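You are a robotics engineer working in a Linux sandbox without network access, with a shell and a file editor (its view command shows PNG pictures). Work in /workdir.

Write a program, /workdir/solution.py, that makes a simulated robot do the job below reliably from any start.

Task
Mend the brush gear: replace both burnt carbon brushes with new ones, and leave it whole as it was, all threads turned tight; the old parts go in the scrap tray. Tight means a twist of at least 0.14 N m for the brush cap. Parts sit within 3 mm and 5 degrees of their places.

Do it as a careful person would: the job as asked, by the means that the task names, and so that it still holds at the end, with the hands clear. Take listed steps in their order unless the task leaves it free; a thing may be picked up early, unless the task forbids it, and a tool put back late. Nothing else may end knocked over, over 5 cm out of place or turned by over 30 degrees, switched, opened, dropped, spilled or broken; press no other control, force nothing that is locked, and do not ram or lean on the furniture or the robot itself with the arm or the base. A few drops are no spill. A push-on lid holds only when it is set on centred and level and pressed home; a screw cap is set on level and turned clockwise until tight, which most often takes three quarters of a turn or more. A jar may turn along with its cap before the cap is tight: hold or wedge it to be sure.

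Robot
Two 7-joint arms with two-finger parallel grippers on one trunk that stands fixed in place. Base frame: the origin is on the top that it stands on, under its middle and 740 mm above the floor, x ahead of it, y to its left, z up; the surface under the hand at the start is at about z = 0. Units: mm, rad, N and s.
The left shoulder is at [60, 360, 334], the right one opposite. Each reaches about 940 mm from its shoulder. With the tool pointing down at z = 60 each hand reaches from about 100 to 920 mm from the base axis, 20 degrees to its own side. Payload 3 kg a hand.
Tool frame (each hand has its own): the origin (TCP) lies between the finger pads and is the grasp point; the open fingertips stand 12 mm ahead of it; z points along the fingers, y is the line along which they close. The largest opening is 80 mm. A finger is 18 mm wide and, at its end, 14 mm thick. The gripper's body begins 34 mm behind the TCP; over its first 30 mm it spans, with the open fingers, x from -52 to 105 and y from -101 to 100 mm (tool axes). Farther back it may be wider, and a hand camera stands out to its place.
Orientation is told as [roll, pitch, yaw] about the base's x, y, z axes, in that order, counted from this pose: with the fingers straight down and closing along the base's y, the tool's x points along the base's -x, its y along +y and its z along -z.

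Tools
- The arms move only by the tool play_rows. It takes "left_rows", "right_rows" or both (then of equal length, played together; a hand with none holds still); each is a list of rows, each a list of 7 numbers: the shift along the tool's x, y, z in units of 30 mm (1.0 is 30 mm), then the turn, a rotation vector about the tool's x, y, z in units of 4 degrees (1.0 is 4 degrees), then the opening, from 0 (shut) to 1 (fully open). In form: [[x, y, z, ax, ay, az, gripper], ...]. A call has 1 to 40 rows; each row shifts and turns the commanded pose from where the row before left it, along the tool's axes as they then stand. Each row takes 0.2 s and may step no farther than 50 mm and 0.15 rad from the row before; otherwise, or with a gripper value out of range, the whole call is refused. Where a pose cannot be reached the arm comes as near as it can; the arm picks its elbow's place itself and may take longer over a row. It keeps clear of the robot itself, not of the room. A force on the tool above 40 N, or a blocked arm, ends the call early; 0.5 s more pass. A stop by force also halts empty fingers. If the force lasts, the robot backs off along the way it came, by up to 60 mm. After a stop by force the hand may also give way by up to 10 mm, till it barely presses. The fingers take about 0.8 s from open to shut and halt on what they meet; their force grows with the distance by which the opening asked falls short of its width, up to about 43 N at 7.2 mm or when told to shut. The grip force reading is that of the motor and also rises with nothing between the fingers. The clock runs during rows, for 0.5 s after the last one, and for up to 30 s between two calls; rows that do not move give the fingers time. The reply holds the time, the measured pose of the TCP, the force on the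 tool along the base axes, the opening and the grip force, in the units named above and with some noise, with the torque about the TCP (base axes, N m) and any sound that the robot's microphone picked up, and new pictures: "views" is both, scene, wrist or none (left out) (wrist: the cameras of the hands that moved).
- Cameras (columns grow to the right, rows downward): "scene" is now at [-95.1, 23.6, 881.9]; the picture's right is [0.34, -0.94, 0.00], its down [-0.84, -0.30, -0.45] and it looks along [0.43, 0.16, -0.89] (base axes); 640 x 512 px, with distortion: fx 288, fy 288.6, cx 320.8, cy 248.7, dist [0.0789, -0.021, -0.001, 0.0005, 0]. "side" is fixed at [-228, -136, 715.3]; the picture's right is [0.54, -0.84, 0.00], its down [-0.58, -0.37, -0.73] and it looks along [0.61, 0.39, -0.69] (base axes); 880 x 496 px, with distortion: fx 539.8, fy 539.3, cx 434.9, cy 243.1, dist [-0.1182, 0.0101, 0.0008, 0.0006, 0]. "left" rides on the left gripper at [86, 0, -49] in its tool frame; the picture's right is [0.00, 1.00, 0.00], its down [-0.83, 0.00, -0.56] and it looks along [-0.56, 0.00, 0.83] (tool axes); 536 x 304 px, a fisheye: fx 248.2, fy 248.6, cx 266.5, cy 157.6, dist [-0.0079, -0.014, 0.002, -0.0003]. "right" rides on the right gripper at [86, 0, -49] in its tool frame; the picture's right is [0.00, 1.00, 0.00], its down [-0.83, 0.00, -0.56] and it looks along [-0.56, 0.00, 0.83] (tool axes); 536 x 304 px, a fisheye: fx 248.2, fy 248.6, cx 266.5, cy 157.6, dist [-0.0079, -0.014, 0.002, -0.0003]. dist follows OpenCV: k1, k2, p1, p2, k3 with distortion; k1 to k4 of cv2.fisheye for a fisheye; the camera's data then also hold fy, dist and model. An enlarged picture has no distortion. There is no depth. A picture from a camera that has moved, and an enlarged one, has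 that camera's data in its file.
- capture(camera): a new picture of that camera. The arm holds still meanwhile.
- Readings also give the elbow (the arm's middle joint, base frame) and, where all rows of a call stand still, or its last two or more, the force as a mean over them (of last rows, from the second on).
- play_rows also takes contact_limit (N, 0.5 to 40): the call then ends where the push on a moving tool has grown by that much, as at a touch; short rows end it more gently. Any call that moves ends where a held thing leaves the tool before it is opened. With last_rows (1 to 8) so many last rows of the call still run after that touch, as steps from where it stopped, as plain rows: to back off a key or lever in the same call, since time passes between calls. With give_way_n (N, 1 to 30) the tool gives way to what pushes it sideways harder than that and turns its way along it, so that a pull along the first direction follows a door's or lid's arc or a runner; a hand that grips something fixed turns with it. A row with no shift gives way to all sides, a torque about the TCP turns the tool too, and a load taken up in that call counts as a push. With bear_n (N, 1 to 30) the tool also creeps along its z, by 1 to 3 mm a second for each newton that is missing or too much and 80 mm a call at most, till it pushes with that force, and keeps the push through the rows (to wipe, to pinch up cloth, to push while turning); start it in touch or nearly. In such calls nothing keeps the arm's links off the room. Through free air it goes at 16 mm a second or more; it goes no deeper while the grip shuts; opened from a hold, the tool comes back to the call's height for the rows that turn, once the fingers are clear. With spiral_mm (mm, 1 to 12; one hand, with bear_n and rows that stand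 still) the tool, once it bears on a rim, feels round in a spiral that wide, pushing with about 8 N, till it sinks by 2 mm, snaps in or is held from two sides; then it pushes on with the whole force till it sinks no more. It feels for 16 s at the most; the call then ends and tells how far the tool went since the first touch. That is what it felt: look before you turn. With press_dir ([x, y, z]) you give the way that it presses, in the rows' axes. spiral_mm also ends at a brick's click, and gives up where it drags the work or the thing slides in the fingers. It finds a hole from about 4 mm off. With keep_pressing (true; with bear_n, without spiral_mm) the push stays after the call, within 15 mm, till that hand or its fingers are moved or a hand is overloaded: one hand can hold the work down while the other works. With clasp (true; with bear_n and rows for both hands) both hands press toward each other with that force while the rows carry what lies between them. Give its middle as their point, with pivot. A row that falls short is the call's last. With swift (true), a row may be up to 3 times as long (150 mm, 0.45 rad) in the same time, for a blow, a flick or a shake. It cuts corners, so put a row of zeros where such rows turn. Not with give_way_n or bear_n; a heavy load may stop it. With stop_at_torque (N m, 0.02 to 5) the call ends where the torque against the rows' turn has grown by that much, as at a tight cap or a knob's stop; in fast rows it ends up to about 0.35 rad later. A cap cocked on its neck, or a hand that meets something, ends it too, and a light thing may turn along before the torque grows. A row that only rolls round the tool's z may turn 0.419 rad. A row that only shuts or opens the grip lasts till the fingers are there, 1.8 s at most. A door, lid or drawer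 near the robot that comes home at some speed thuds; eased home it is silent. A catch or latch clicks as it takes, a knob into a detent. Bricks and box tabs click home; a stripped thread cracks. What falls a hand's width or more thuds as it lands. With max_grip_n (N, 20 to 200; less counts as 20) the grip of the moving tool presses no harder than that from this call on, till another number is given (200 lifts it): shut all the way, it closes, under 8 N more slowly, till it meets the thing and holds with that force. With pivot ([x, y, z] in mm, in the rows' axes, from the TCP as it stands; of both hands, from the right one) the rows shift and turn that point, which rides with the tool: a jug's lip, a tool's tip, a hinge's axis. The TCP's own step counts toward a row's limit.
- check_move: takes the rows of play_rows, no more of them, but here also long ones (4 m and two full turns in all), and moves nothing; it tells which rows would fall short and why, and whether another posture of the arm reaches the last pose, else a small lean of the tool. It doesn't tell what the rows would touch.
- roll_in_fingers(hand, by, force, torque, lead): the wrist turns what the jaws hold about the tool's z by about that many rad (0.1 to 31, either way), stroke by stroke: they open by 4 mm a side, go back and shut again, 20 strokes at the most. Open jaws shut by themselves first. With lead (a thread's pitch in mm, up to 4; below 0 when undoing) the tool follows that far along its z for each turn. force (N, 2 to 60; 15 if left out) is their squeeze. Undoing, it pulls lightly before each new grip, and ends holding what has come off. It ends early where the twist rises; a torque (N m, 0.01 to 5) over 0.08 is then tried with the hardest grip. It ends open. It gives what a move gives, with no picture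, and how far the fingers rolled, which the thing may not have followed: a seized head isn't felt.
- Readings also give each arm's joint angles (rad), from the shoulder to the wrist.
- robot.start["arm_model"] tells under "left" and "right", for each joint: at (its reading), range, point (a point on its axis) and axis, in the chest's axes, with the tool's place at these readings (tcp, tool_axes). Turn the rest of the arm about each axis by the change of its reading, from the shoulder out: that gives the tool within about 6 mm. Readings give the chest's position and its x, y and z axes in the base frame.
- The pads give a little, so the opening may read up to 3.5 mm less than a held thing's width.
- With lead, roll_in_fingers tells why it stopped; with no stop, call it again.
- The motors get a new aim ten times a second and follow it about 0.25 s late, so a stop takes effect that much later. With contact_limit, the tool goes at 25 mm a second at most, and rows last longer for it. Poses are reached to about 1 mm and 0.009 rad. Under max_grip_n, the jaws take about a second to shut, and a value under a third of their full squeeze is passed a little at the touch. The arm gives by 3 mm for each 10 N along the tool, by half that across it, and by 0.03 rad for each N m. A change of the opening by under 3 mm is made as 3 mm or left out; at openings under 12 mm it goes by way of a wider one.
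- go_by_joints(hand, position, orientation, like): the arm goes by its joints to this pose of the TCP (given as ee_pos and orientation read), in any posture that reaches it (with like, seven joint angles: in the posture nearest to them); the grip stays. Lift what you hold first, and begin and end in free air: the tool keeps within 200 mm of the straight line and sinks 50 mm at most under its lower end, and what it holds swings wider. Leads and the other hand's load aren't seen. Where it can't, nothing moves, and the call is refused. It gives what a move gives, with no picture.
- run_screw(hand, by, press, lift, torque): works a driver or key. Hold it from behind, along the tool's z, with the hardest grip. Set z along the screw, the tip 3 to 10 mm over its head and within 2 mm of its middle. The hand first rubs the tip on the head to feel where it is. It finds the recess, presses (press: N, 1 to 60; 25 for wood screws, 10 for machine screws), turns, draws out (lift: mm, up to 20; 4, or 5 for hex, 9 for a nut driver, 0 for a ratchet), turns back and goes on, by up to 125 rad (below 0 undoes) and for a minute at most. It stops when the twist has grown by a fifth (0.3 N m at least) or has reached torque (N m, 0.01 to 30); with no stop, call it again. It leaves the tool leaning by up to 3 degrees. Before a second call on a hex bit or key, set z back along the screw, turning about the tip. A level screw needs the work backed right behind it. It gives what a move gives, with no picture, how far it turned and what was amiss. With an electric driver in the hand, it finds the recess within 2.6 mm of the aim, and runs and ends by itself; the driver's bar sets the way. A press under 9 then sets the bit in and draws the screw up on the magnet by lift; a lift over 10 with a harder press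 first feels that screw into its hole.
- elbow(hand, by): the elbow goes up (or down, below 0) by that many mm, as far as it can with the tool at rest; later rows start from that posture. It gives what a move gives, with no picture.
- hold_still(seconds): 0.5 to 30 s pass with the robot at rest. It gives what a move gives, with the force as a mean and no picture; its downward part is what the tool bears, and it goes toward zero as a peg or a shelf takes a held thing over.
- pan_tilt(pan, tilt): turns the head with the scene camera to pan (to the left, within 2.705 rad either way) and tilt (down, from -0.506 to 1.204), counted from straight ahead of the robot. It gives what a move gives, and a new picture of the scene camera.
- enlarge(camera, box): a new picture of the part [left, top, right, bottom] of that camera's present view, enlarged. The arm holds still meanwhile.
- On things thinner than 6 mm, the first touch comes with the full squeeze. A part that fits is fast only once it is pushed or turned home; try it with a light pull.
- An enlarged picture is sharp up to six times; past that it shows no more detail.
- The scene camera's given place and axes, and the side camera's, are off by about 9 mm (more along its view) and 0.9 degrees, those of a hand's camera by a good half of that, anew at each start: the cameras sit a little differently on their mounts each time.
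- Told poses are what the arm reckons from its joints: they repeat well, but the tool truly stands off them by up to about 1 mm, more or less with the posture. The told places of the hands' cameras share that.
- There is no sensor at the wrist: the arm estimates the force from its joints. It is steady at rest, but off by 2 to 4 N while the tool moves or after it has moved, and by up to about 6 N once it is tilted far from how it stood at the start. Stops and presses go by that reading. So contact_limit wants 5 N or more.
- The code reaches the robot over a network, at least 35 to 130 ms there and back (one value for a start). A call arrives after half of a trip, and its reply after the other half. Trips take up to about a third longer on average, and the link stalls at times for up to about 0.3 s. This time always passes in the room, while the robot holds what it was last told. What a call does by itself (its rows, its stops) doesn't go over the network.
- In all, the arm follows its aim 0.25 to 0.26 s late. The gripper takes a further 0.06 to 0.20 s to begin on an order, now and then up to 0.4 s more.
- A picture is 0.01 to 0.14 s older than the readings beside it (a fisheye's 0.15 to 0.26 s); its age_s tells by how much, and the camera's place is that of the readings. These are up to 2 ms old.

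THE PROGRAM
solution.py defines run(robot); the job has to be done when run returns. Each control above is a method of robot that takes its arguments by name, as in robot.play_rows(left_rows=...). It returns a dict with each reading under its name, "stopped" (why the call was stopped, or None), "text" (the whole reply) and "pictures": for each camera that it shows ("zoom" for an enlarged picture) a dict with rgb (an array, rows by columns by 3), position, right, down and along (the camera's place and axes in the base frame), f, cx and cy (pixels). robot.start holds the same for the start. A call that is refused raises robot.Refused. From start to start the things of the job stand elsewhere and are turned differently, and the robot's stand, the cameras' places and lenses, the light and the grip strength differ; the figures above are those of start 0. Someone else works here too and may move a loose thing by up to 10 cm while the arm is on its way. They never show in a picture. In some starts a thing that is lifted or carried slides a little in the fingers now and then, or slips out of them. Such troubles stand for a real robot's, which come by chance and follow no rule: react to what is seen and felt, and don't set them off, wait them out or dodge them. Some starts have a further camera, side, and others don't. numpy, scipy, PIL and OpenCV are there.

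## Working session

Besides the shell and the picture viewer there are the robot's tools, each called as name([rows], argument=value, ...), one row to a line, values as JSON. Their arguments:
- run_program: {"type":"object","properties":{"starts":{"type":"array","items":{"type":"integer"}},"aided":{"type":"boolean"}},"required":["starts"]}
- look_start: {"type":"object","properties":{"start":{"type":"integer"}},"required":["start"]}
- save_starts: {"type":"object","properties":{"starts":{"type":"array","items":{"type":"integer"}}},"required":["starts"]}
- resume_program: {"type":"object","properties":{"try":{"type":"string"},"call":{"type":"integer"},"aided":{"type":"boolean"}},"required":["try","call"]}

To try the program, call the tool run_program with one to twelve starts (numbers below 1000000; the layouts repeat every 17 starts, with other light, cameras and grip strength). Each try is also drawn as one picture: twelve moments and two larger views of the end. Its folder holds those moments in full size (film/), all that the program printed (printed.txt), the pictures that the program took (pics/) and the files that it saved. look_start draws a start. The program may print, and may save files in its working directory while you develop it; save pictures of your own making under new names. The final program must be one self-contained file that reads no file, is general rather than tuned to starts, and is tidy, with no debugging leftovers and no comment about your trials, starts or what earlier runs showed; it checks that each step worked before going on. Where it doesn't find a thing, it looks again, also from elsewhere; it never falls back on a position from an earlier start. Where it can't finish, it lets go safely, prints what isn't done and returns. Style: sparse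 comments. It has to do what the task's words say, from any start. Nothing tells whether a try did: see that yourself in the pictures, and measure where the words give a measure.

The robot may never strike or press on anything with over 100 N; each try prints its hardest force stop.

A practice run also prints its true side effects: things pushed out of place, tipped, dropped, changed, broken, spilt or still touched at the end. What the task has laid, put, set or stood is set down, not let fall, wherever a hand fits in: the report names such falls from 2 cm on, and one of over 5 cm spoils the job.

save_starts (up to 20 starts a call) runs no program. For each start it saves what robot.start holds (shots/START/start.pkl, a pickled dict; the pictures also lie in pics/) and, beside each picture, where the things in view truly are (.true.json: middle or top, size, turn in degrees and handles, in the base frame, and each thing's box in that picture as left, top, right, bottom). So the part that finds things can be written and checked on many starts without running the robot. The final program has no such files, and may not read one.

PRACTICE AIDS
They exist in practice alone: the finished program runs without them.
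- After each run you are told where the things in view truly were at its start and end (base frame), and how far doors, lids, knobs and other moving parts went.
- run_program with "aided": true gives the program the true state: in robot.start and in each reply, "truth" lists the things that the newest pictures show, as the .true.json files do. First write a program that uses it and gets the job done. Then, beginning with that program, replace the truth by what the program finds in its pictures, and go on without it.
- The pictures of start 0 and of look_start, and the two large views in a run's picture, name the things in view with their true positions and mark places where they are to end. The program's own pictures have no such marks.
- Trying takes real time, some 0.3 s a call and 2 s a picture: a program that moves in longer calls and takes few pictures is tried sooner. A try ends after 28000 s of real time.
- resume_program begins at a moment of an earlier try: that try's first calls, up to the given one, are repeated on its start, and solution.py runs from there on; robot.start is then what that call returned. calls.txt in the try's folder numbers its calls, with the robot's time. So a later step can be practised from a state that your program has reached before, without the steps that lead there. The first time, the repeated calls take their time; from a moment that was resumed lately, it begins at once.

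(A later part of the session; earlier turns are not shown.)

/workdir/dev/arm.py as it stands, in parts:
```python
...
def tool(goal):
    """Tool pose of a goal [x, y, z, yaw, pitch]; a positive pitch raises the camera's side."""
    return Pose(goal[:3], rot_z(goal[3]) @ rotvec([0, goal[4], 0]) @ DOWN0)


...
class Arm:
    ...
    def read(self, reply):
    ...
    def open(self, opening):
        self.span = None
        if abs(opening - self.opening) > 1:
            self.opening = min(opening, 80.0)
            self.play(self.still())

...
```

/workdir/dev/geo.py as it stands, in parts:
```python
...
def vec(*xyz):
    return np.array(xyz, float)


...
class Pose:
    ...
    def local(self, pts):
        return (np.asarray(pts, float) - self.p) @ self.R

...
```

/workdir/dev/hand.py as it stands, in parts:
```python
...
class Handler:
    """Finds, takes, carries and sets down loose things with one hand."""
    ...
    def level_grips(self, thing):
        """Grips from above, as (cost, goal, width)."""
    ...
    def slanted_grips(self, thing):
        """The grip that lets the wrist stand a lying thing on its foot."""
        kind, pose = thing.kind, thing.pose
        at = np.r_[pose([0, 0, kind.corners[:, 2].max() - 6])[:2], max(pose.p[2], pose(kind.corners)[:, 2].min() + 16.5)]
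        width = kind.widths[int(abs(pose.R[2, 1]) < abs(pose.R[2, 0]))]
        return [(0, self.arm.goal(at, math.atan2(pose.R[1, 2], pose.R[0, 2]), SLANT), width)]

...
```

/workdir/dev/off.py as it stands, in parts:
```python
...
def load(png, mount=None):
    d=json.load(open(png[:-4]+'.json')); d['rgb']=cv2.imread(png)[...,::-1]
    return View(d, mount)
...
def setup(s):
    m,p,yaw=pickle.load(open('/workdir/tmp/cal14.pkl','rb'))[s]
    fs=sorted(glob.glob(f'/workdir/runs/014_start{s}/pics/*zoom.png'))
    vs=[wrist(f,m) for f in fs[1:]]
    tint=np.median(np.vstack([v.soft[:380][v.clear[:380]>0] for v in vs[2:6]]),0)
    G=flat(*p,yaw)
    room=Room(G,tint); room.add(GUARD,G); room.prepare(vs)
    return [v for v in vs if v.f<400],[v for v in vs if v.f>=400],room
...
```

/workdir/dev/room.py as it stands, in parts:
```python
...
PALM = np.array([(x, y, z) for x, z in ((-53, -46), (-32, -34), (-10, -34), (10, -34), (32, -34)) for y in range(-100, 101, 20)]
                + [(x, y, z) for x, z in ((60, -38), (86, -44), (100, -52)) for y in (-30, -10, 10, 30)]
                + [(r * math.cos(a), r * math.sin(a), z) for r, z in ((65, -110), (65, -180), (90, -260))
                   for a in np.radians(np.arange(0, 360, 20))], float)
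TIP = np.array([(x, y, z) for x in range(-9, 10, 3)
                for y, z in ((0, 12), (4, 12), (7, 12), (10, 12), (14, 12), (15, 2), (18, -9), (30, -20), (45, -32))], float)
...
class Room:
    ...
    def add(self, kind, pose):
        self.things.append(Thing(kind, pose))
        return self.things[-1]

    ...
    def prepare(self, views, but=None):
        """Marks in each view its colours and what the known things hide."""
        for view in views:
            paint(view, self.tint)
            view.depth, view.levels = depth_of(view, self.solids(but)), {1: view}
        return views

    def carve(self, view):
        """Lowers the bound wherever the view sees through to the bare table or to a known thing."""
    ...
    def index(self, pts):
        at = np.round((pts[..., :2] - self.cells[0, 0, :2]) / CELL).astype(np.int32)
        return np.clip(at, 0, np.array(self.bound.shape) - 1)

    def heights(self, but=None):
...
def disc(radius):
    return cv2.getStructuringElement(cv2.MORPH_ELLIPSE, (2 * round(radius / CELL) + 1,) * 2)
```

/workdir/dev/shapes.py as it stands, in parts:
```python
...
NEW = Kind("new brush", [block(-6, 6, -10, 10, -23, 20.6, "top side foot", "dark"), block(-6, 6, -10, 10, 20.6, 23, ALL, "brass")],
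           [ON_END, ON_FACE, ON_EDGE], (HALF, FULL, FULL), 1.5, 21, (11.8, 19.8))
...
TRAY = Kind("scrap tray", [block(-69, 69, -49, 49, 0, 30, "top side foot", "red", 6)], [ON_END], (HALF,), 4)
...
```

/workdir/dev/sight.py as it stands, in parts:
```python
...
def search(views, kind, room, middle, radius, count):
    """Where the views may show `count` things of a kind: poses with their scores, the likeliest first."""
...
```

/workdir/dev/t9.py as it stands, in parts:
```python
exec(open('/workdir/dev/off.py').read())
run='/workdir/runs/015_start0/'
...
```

View /workdir/tmp/m.png

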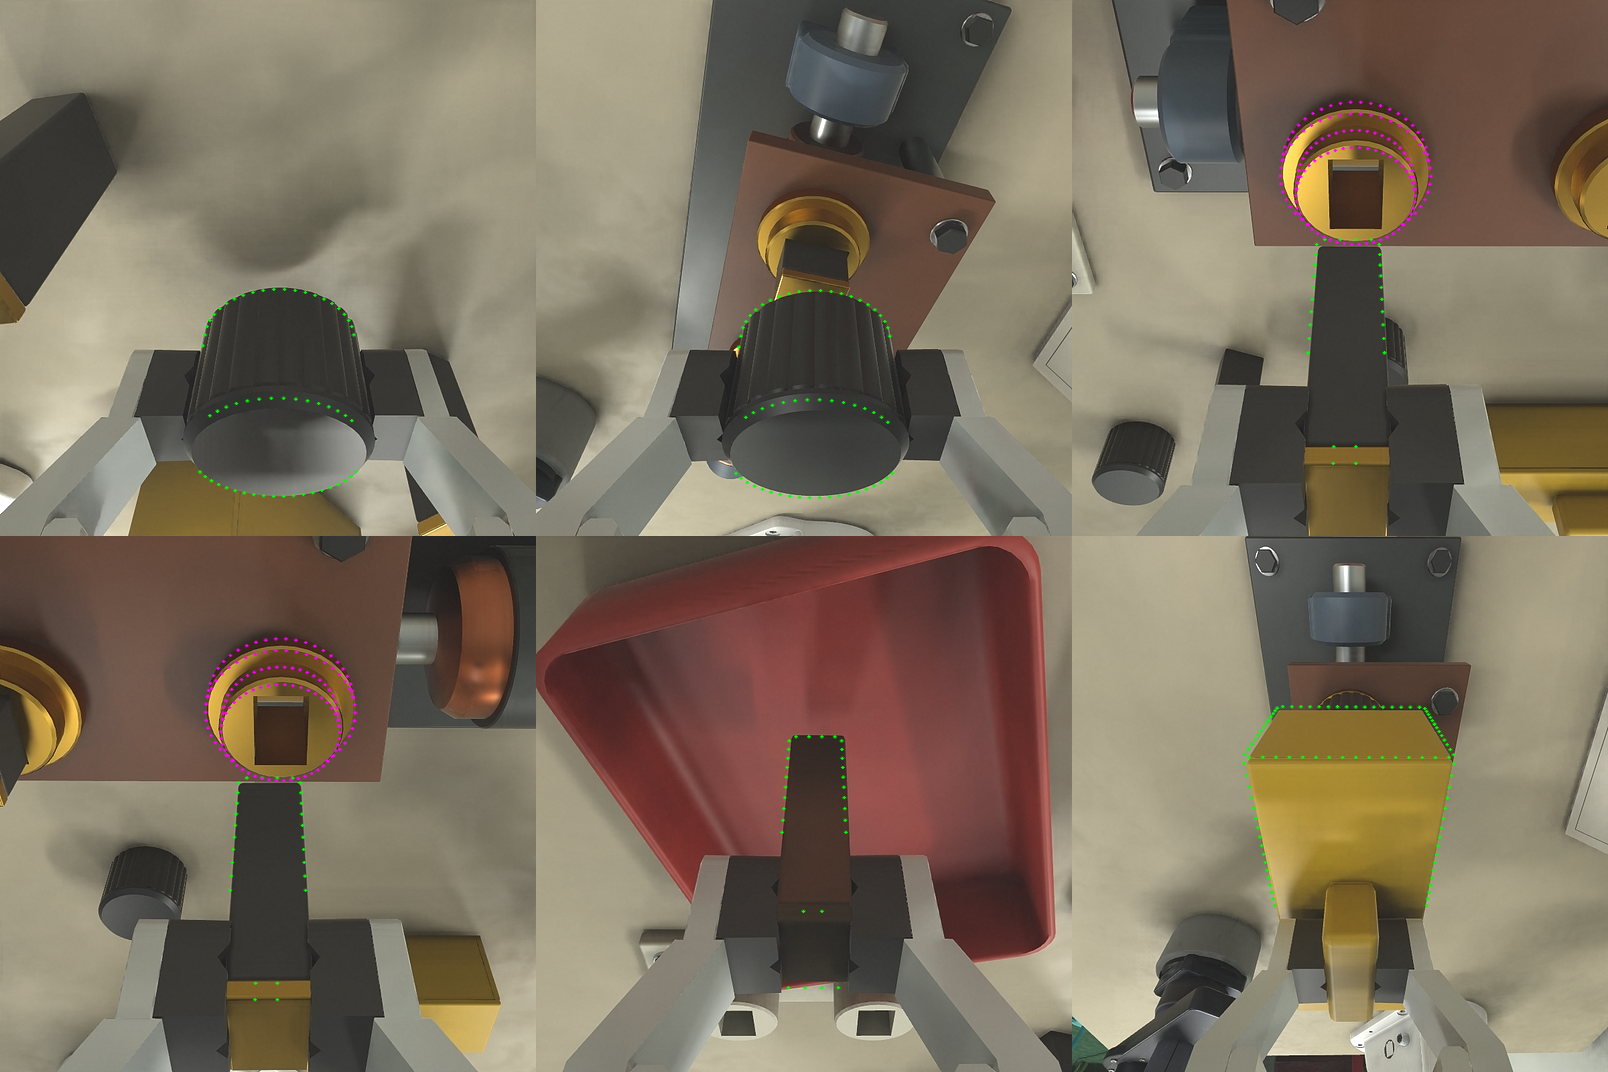

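```bash
cd /workdir; grep -v '^  t' runs/015_start12/log.txt | cut -c1-200 | grep -E 'SEEN|GLANCE.*new|STEP fitting'; cat > dev/t10.py <<'E'
os_parts='geo fit shapes coarse calib sight room arm hand'
import os; os.environ['PARTS']=os_parts
exec(open('/workdir/dev/off.py').read())
d=pickle.load(open('/workdir/shots/0/start.pkl','rb'))
class R: start=d
for s in (46,48):
    vs,cl,room=setup(s); G=room.gear
    for v in vs[:8]: room.carve(v)
    room.add(TRAY,search(vs,TRAY,room,G([120,60,0]),400,1)[0][0]); room.prepare(vs)
    br=[room.add(NEW,p) for p,_ in search(vs,NEW,room,G([80,80,0]),380,2)[:2]]
    for v in vs[:8]: room.carve(v)
    room.things.pop(0)
    H=Handler(R); H.room=room; b=br[1]
    print(s,G.local(b.pose.p),b.pose.R[:,2])
    for cost,goal,width in H.level_grips(b)+H.slanted_grips(b):
        if abs(goal[4])>0.3 and cost>0: continue
        pose=tool(goal); top=room.heights(b)
        tips=np.vstack([(TIP+[0,(width+12)/2,0])*[1,sd,1] for sd in (-1,1)])
        out=[]
        for pts,grow in((tips,0),(PALM,12)):
            at=pose(pts); g=at[:,2]-cv2.dilate(top,disc(grow))[tuple(room.index(at).T)]
            out.append((round(g.min(),1),pts[g.argmin()].round().tolist(),G.local(at[g.argmin()]).round().tolist()))
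        print(round(cost,1),G.local(goal[:3]).round(),np.degrees(goal[3:]).round(),out)
E
python dev/t10.py
```

```text
GLANCE 31 new brush [404.3 158.7   6. ] yaw48.7 z[66. 75.  0.] -> [405.  159.1   6. ] yaw48.8 z[66. 75.  0.] 0.63 TRUE [406.0, 158.0, 6.0] yaw85.0 tilt90
SEEN scrap tray [484.8 216.1   0. ] yaw35.2 z[  0.   0. 100.] TRUE [484.0, 214.0, 15.0] yaw-146.0 tilt0 
SEEN new brush [295.1 249.5  23. ] yaw164.6 z[  0.   0. 100.] TRUE [296.0, 248.0, 23.0] yaw165.0 tilt0 
SEEN new brush [405.  159.1   6. ] yaw48.8 z[66. 75.  0.] TRUE [406.0, 158.0, 6.0] yaw85.0 tilt90 
STEP fitting new brush 1 242.2 call 168
GLANCE 171 new brush [295.1 249.5  23. ] yaw164.6 z[  0.   0. 100.] -> [295.  249.1  23. ] yaw-13.9 z[  0.   0. 100.] 0.72 TRUE [296.0, 248.0, 23.0] yaw165.0 tilt0
GLANCE 190 new brush [313.7  88.9  81. ] yaw45.0 z[  0.   0. 100.] -> None 0.00 TRUE [315.0, 89.0, 81.0] yaw-135.0 tilt0
STEP fitting new brush 2 271.8 call 190
46 [147.94 -15.27   6.  ] [0.66 0.76 0.  ]
0.5 [148. -15.  14.] [229.   0.] [(np.float64(2.0), [-9.0, -16.0, 12.0], [138.0, -0.0, 2.0]), (np.float64(-22.0), [32.0, -80.0, -34.0], [174.0, 67.0, 48.0])]
2.4 [148. -15.  15.] [229.  15.] [(np.float64(1.1), [-9.0, -16.0, 12.0], [141.0, 0.0, 1.0]), (np.float64(-24.4), [-32.0, -40.0, -34.0], [106.0, 22.0, 40.0])]
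2.4 [148. -15.  15.] [229. -15.] [(np.float64(1.1), [9.0, -16.0, 12.0], [152.0, 1.0, 1.0]), (np.float64(-30.4), [32.0, -80.0, -34.0], [182.0, 67.0, 40.0])]
0.5 [148. -15.  14.] [49.  0.] [(np.float64(2.0), [-9.0, -16.0, 12.0], [158.0, -31.0, 2.0]), (np.float64(-30.0), [86.0, 30.0, -44.0], [60.0, 9.0, 58.0])]
2.4 [148. -15.  15.] [49. 15.] [(np.float64(1.1), [-9.0, -16.0, 12.0], [155.0, -31.0, 1.0]), (np.float64(-30.4), [-32.0, 80.0, -34.0], [182.0, 67.0, 40.0])]
2.4 [148. -15.  15.] [ 49. -15.] [(np.float64(1.1), [9.0, -16.0, 12.0], [143.0, -32.0, 1.0]), (np.float64(-52.8), [86.0, 10.0, -44.0], [53.0, -12.0, 35.0])]
1.1 [155. -15.  14.] [229.   0.] [(np.float64(-4.0), [9.0, 26.0, 12.0], [166.0, -40.0, 2.0]), (np.float64(-22.0), [32.0, -100.0, -34.0], [180.0, 87.0, 48.0])]
3.0 [155. -15.  15.] [229.  15.] [(np.float64(-1.0), [6.0, 26.0, 12.0], [166.0, -40.0, 5.0]), (np.float64(-24.4), [-32.0, -40.0, -34.0], [113.0, 22.0, 40.0])]
3.0 [155. -15.  15.] [229. -15.] [(np.float64(-8.0), [9.0, 46.0, -20.0], [172.0, -60.0, 32.0]), (np.float64(-30.4), [32.0, -80.0, -34.0], [189.0, 68.0, 40.0])]
1.1 [155. -15.  14.] [49.  0.] [(np.float64(-4.0), [-9.0, -26.0, 12.0], [166.0, -40.0, 2.0]), (np.float64(-22.0), [-32.0, 80.0, -34.0], [181.0, 67.0, 48.0])]
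3.0 [155. -15.  15.] [49. 15.] [(np.float64(-8.0), [-9.0, -46.0, -20.0], [172.0, -60.0, 32.0]), (np.float64(-30.4), [-32.0, 80.0, -34.0], [189.0, 68.0, 40.0])]
3.0 [155. -15.  15.] [ 49. -15.] [(np.float64(-1.0), [-6.0, -26.0, 12.0], [166.0, -40.0, 5.0]), (np.float64(-52.8), [86.0, 10.0, -44.0], [60.0, -11.0, 35.0])]
1.1 [141. -16.  14.] [229.   0.] [(np.float64(2.0), [-9.0, -16.0, 12.0], [131.0, -1.0, 2.0]), (np.float64(-16.0), [-32.0, -40.0, -34.0], [106.0, 22.0, 48.0])]
3.0 [141. -16.  15.] [229.  15.] [(np.float64(1.1), [-9.0, -16.0, 12.0], [134.0, -0.0, 1.0]), (np.float64(-28.3), [-53.0, -40.0, -46.0], [75.0, 20.0, 46.0])]
3.0 [141. -16.  15.] [229. -15.] [(np.float64(1.1), [9.0, -16.0, 12.0], [145.0, 0.0, 1.0]), (np.float64(-30.4), [32.0, -80.0, -34.0], [175.0, 67.0, 40.0])]
1.1 [141. -16.  14.] [49.  0.] [(np.float64(2.0), [-9.0, -16.0, 12.0], [151.0, -31.0, 2.0]), (np.float64(-30.0), [86.0, 10.0, -44.0], [54.0, -12.0, 58.0])]
3.0 [141. -16.  15.] [49. 15.] [(np.float64(1.1), [-9.0, -16.0, 12.0], [148.0, -31.0, 1.0]), (np.float64(-30.4), [-32.0, 80.0, -34.0], [175.0, 67.0, 40.0])]
3.0 [141. -16.  15.] [ 49. -15.] [(np.float64(1.1), [9.0, -16.0, 12.0], [136.0, -32.0, 1.0]), (np.float64(-52.8), [86.0, 10.0, -44.0], [46.0, -12.0, 35.0])]
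1.7 [162. -14.  14.] [229.   0.] [(np.float64(-38.0), [9.0, 26.0, 12.0], [173.0, -40.0, 2.0]), (np.float64(-22.0), [32.0, -80.0, -34.0], [188.0, 68.0, 48.0])]
3.5 [162. -14.  15.] [229.  15.] [(np.float64(-35.0), [6.0, 26.0, 12.0], [173.0, -40.0, 5.0]), (np.float64(-18.3), [-53.0, -40.0, -46.0], [96.0, 21.0, 46.0])]
3.5 [162. -14.  15.] [229. -15.] [(np.float64(-29.3), [9.0, 31.0, 2.0], [172.0, -45.0, 11.0]), (np.float64(-30.4), [32.0, -80.0, -34.0], [196.0, 68.0, 40.0])]
1.7 [162. -14.  14.] [49.  0.] [(np.float64(-38.0), [-9.0, -26.0, 12.0], [173.0, -40.0, 2.0]), (np.float64(-22.0), [-32.0, 80.0, -34.0], [188.0, 68.0, 48.0])]
3.5 [162. -14.  15.] [49. 15.] [(np.float64(-29.3), [-9.0, -31.0, 2.0], [172.0, -45.0, 11.0]), (np.float64(-30.4), [-32.0, 80.0, -34.0], [196.0, 68.0, 40.0])]
3.5 [162. -14.  15.] [ 49. -15.] [(np.float64(-35.0), [-6.0, -26.0, 12.0], [173.0, -40.0, 5.0]), (np.float64(-48.7), [100.0, 10.0, -52.0], [51.0, -12.0, 39.0])]
1.7 [134. -16.  14.] [229.   0.] [(np.float64(-4.0), [-9.0, -26.0, 12.0], [123.0, 9.0, 2.0]), (np.float64(-16.0), [-32.0, -40.0, -34.0], [99.0, 21.0, 48.0])]
3.5 [134. -16.  15.] [229.  15.] [(np.float64(1.1), [-9.0, -16.0, 12.0], [127.0, -1.0, 1.0]), (np.float64(-28.3), [-53.0, -60.0, -46.0], [67.0, 39.0, 46.0])]
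3.5 [134. -16.  15.] [229. -15.] [(np.float64(-1.0), [-6.0, -26.0, 12.0], [123.0, 9.0, 5.0]), (np.float64(-30.4), [32.0, -80.0, -34.0], [168.0, 66.0, 40.0])]
1.7 [134. -16.  14.] [49.  0.] [(np.float64(-4.0), [9.0, 26.0, 12.0], [123.0, 9.0, 2.0]), (np.float64(-30.0), [86.0, 10.0, -44.0], [47.0, -12.0, 58.0])]
3.5 [134. -16.  15.] [49. 15.] [(np.float64(-1.0), [6.0, 26.0, 12.0], [123.0, 9.0, 5.0]), (np.float64(-30.4), [-32.0, 80.0, -34.0], [168.0, 66.0, 40.0])]
3.5 [134. -16.  15.] [ 49. -15.] [(np.float64(1.1), [9.0, -16.0, 12.0], [129.0, -32.0, 1.0]), (np.float64(-52.8), [86.0, 10.0, -44.0], [39.0, -13.0, 35.0])]
0 [165. -14.  16.] [49. 50.] [(np.float64(-24.6), [-9.0, -34.0, -9.0], [180.0, -47.0, 15.0]), (np.float64(-285.3), [-90.0, 0.0, -260.0], [421.0, 3.0, 115.0])]
48 [173.94  19.72   6.  ] [0.14 0.99 0.  ]
0.5 [174.  20.  14.] [262.   0.] [(np.float64(-38.0), [9.0, 30.0, 12.0], [199.0, 1.0, 2.0]), (np.float64(-22.0), [32.0, -40.0, -34.0], [176.0, 71.0, 48.0])]
2.4 [174.  20.  15.] [262.  15.] [(np.float64(-35.0), [6.0, 30.0, 12.0], [199.0, 1.0, 5.0]), (np.float64(-18.3), [-53.0, -60.0, -46.0], [87.0, 30.0, 46.0])]
2.4 [174.  20.  15.] [262. -15.] [(np.float64(-29.3), [9.0, 31.0, 2.0], [199.0, -0.0, 11.0]), (np.float64(-33.8), [60.0, -10.0, -38.0], [222.0, 68.0, 36.0])]
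0.5 [174.  20.  14.] [82.  0.] [(np.float64(-38.0), [-9.0, -30.0, 12.0], [199.0, 1.0, 2.0]), (np.float64(-22.0), [-32.0, 20.0, -34.0], [188.0, 55.0, 48.0])]
2.4 [174.  20.  15.] [82. 15.] [(np.float64(-29.3), [-9.0, -31.0, 2.0], [199.0, -0.0, 11.0]), (np.float64(-30.4), [-32.0, 20.0, -34.0], [194.0, 60.0, 40.0])]
2.4 [174.  20.  15.] [ 82. -15.] [(np.float64(-35.0), [-6.0, -30.0, 12.0], [199.0, 1.0, 5.0]), (np.float64(-34.7), [100.0, 30.0, -52.0], [68.0, -22.0, 39.0])]
1.1 [180.  24.  14.] [262.   0.] [(np.float64(-38.0), [0.0, 30.0, 12.0], [197.0, -0.0, 2.0]), (np.float64(-22.0), [32.0, -40.0, -34.0], [181.0, 75.0, 48.0])]
3.0 [180.  24.  15.] [262.  15.] [(np.float64(-37.4), [-3.0, 30.0, 12.0], [198.0, 0.0, 3.0]), (np.float64(-18.3), [-53.0, -40.0, -46.0], [105.0, 18.0, 46.0])]
3.0 [180.  24.  15.] [262. -15.] [(np.float64(-38.9), [9.0, 30.0, 12.0], [202.0, 3.0, 1.0]), (np.float64(-30.4), [32.0, -40.0, -34.0], [187.0, 80.0, 40.0])]
1.1 [180.  24.  14.] [82.  0.] [(np.float64(-38.0), [-9.0, -30.0, 12.0], [205.0, 5.0, 2.0]), (np.float64(-22.0), [-32.0, 20.0, -34.0], [193.0, 59.0, 48.0])]
3.0 [180.  24.  15.] [82. 15.] [(np.float64(-38.9), [-9.0, -30.0, 12.0], [202.0, 3.0, 1.0]), (np.float64(-30.4), [-32.0, 20.0, -34.0], [199.0, 64.0, 40.0])]
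3.0 [180.  24.  15.] [ 82. -15.] [(np.float64(-37.4), [3.0, -30.0, 12.0], [198.0, 0.0, 3.0]), (np.float64(-34.7), [100.0, 30.0, -52.0], [73.0, -18.0, 39.0])]
1.1 [168.  16.  14.] [262.   0.] [(np.float64(-10.0), [6.0, 26.0, 12.0], [189.0, -2.0, 2.0]), (np.float64(-22.0), [32.0, -40.0, -34.0], [170.0, 67.0, 48.0])]
3.0 [168.  16.  15.] [262.  15.] [(np.float64(-7.8), [3.0, 26.0, 12.0], [189.0, -2.0, 4.0]), (np.float64(-18.3), [-53.0, -60.0, -46.0], [82.0, 26.0, 46.0])]
3.0 [168.  16.  15.] [262. -15.] [(np.float64(-10.9), [9.0, 26.0, 12.0], [188.0, -2.0, 1.0]), (np.float64(-33.8), [60.0, -10.0, -38.0], [217.0, 64.0, 36.0])]
1.1 [168.  16.  14.] [82.  0.] [(np.float64(-10.0), [-6.0, -26.0, 12.0], [189.0, -2.0, 2.0]), (np.float64(-22.0), [-32.0, 20.0, -34.0], [182.0, 51.0, 48.0])]
3.0 [168.  16.  15.] [82. 15.] [(np.float64(-10.9), [-9.0, -26.0, 12.0], [188.0, -2.0, 1.0]), (np.float64(-30.4), [-32.0, 20.0, -34.0], [188.0, 55.0, 40.0])]
3.0 [168.  16.  15.] [ 82. -15.] [(np.float64(-7.8), [-3.0, -26.0, 12.0], [189.0, -2.0, 4.0]), (np.float64(-38.8), [86.0, 30.0, -44.0], [75.0, -17.0, 35.0])]
1.7 [185.  28.  14.] [262.   0.] [(np.float64(-38.0), [-6.0, 30.0, 12.0], [198.0, 1.0, 2.0]), (np.float64(-22.0), [10.0, -40.0, -34.0], [169.0, 66.0, 48.0])]
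3.5 [185.  28.  15.] [262.  15.] [(np.float64(-38.9), [-9.0, 30.0, 12.0], [199.0, 1.0, 1.0]), (np.float64(-18.3), [-53.0, -40.0, -46.0], [111.0, 22.0, 46.0])]
3.5 [185.  28.  15.] [262. -15.] [(np.float64(-38.9), [9.0, 26.0, 12.0], [205.0, 11.0, 1.0]), (np.float64(-30.4), [32.0, -20.0, -34.0], [205.0, 68.0, 40.0])]
1.7 [185.  28.  14.] [82.  0.] [(np.float64(-38.0), [-9.0, -26.0, 12.0], [208.0, 13.0, 2.0]), (np.float64(-22.0), [-32.0, 20.0, -34.0], [199.0, 63.0, 48.0])]
3.5 [185.  28.  15.] [82. 15.] [(np.float64(-38.9), [-9.0, -26.0, 12.0], [205.0, 11.0, 1.0]), (np.float64(-30.4), [-32.0, 0.0, -34.0], [217.0, 52.0, 40.0])]
3.5 [185.  28.  15.] [ 82. -15.] [(np.float64(-38.9), [9.0, -30.0, 12.0], [199.0, 1.0, 1.0]), (np.float64(-28.8), [86.0, 10.0, -44.0], [104.0, -20.0, 35.0])]
1.7 [163.  11.  14.] [262.   0.] [(np.float64(2.0), [-9.0, -16.0, 12.0], [146.0, 19.0, 2.0]), (np.float64(-18.0), [60.0, -30.0, -38.0], [193.0, 71.0, 52.0])]
3.5 [163.  11.  15.] [262.  15.] [(np.float64(-6.3), [9.0, 26.0, 12.0], [188.0, -2.0, 6.0]), (np.float64(-28.3), [-53.0, -80.0, -46.0], [64.0, 38.0, 46.0])]
3.5 [163.  11.  15.] [262. -15.] [(np.float64(-8.0), [9.0, 46.0, -20.0], [201.0, -17.0, 32.0]), (np.float64(-33.8), [60.0, -10.0, -38.0], [211.0, 60.0, 36.0])]
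1.7 [163.  11.  14.] [82.  0.] [(np.float64(2.0), [-9.0, -16.0, 12.0], [179.0, 4.0, 2.0]), (np.float64(-16.0), [86.0, 30.0, -44.0], [76.0, -16.0, 58.0])]
3.5 [163.  11.  15.] [82. 15.] [(np.float64(-8.0), [-9.0, -46.0, -20.0], [201.0, -17.0, 32.0]), (np.float64(-30.4), [-32.0, 20.0, -34.0], [183.0, 51.0, 40.0])]
3.5 [163.  11.  15.] [ 82. -15.] [(np.float64(-6.3), [-9.0, -26.0, 12.0], [188.0, -2.0, 6.0]), (np.float64(-38.8), [86.0, 30.0, -44.0], [69.0, -21.0, 35.0])]
0 [188.  30.  16.] [82. 50.] [(np.float64(-44.6), [-9.0, 34.0, -9.0], [177.0, 65.0, 15.0]), (np.float64(-56.2), [-32.0, 0.0, -34.0], [225.0, 58.0, 14.0])]
```

```bash
cd /workdir; cat > dev/t11.py <<'E'
exec(open('/workdir/dev/off.py').read())
vs,cl,room=setup(46); G=room.gear
def tri(obs):
    A=np.zeros((3,3)); b=np.zeros(3)
    for v,px in obs:
        d=v.pose.R@np.r_[(vec(*px)*536/480-v.c)/v.f,1]; d/=np.linalg.norm(d); P=np.eye(3)-np.outer(d,d); A+=P; b+=P@v.pose.p
    return G.local(np.linalg.solve(A,b))
print(tri([(vs[7],(263,129)),(vs[8],(110,136)),(vs[1],(288,286))]))
print(tri([(vs[7],(270,179)),(vs[8],(152,106)),(vs[1],(287,260))]))
E
python dev/t11.py; grep -n "def trace\b" -A3 dev/dbg.py | head
```

```text
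18:def trace(arm, rows, options):
19-    h = arm.here
20-    log(f"  t{arm.reply['time']:.1f} n{len(rows)} p{arm.at.p} y{math.degrees(h[3]):.1f} p{math.degrees(h[4]):.1f} w{arm.width} f{arm.force} tz{arm.torque[2]}", options or '', *extra(arm.reply))
21-Traceback (most recent call last):
  File "/workdir/dev/t11.py", line 8, in <module>
    print(tri([(vs[7],(263,129)),(vs[8],(110,136)),(vs[1],(288,286))]))
                                  ~~^^^
IndexError: list index out of range
```

```bash
cd /workdir; sed -i 's/vs\[7\]/vs[6]/g; s/vs\[8\]/vs[7]/g' dev/t11.py; python dev/t11.py
```

```text
[248.69  92.41  24.38]
[193.37  90.03  21.93]
```

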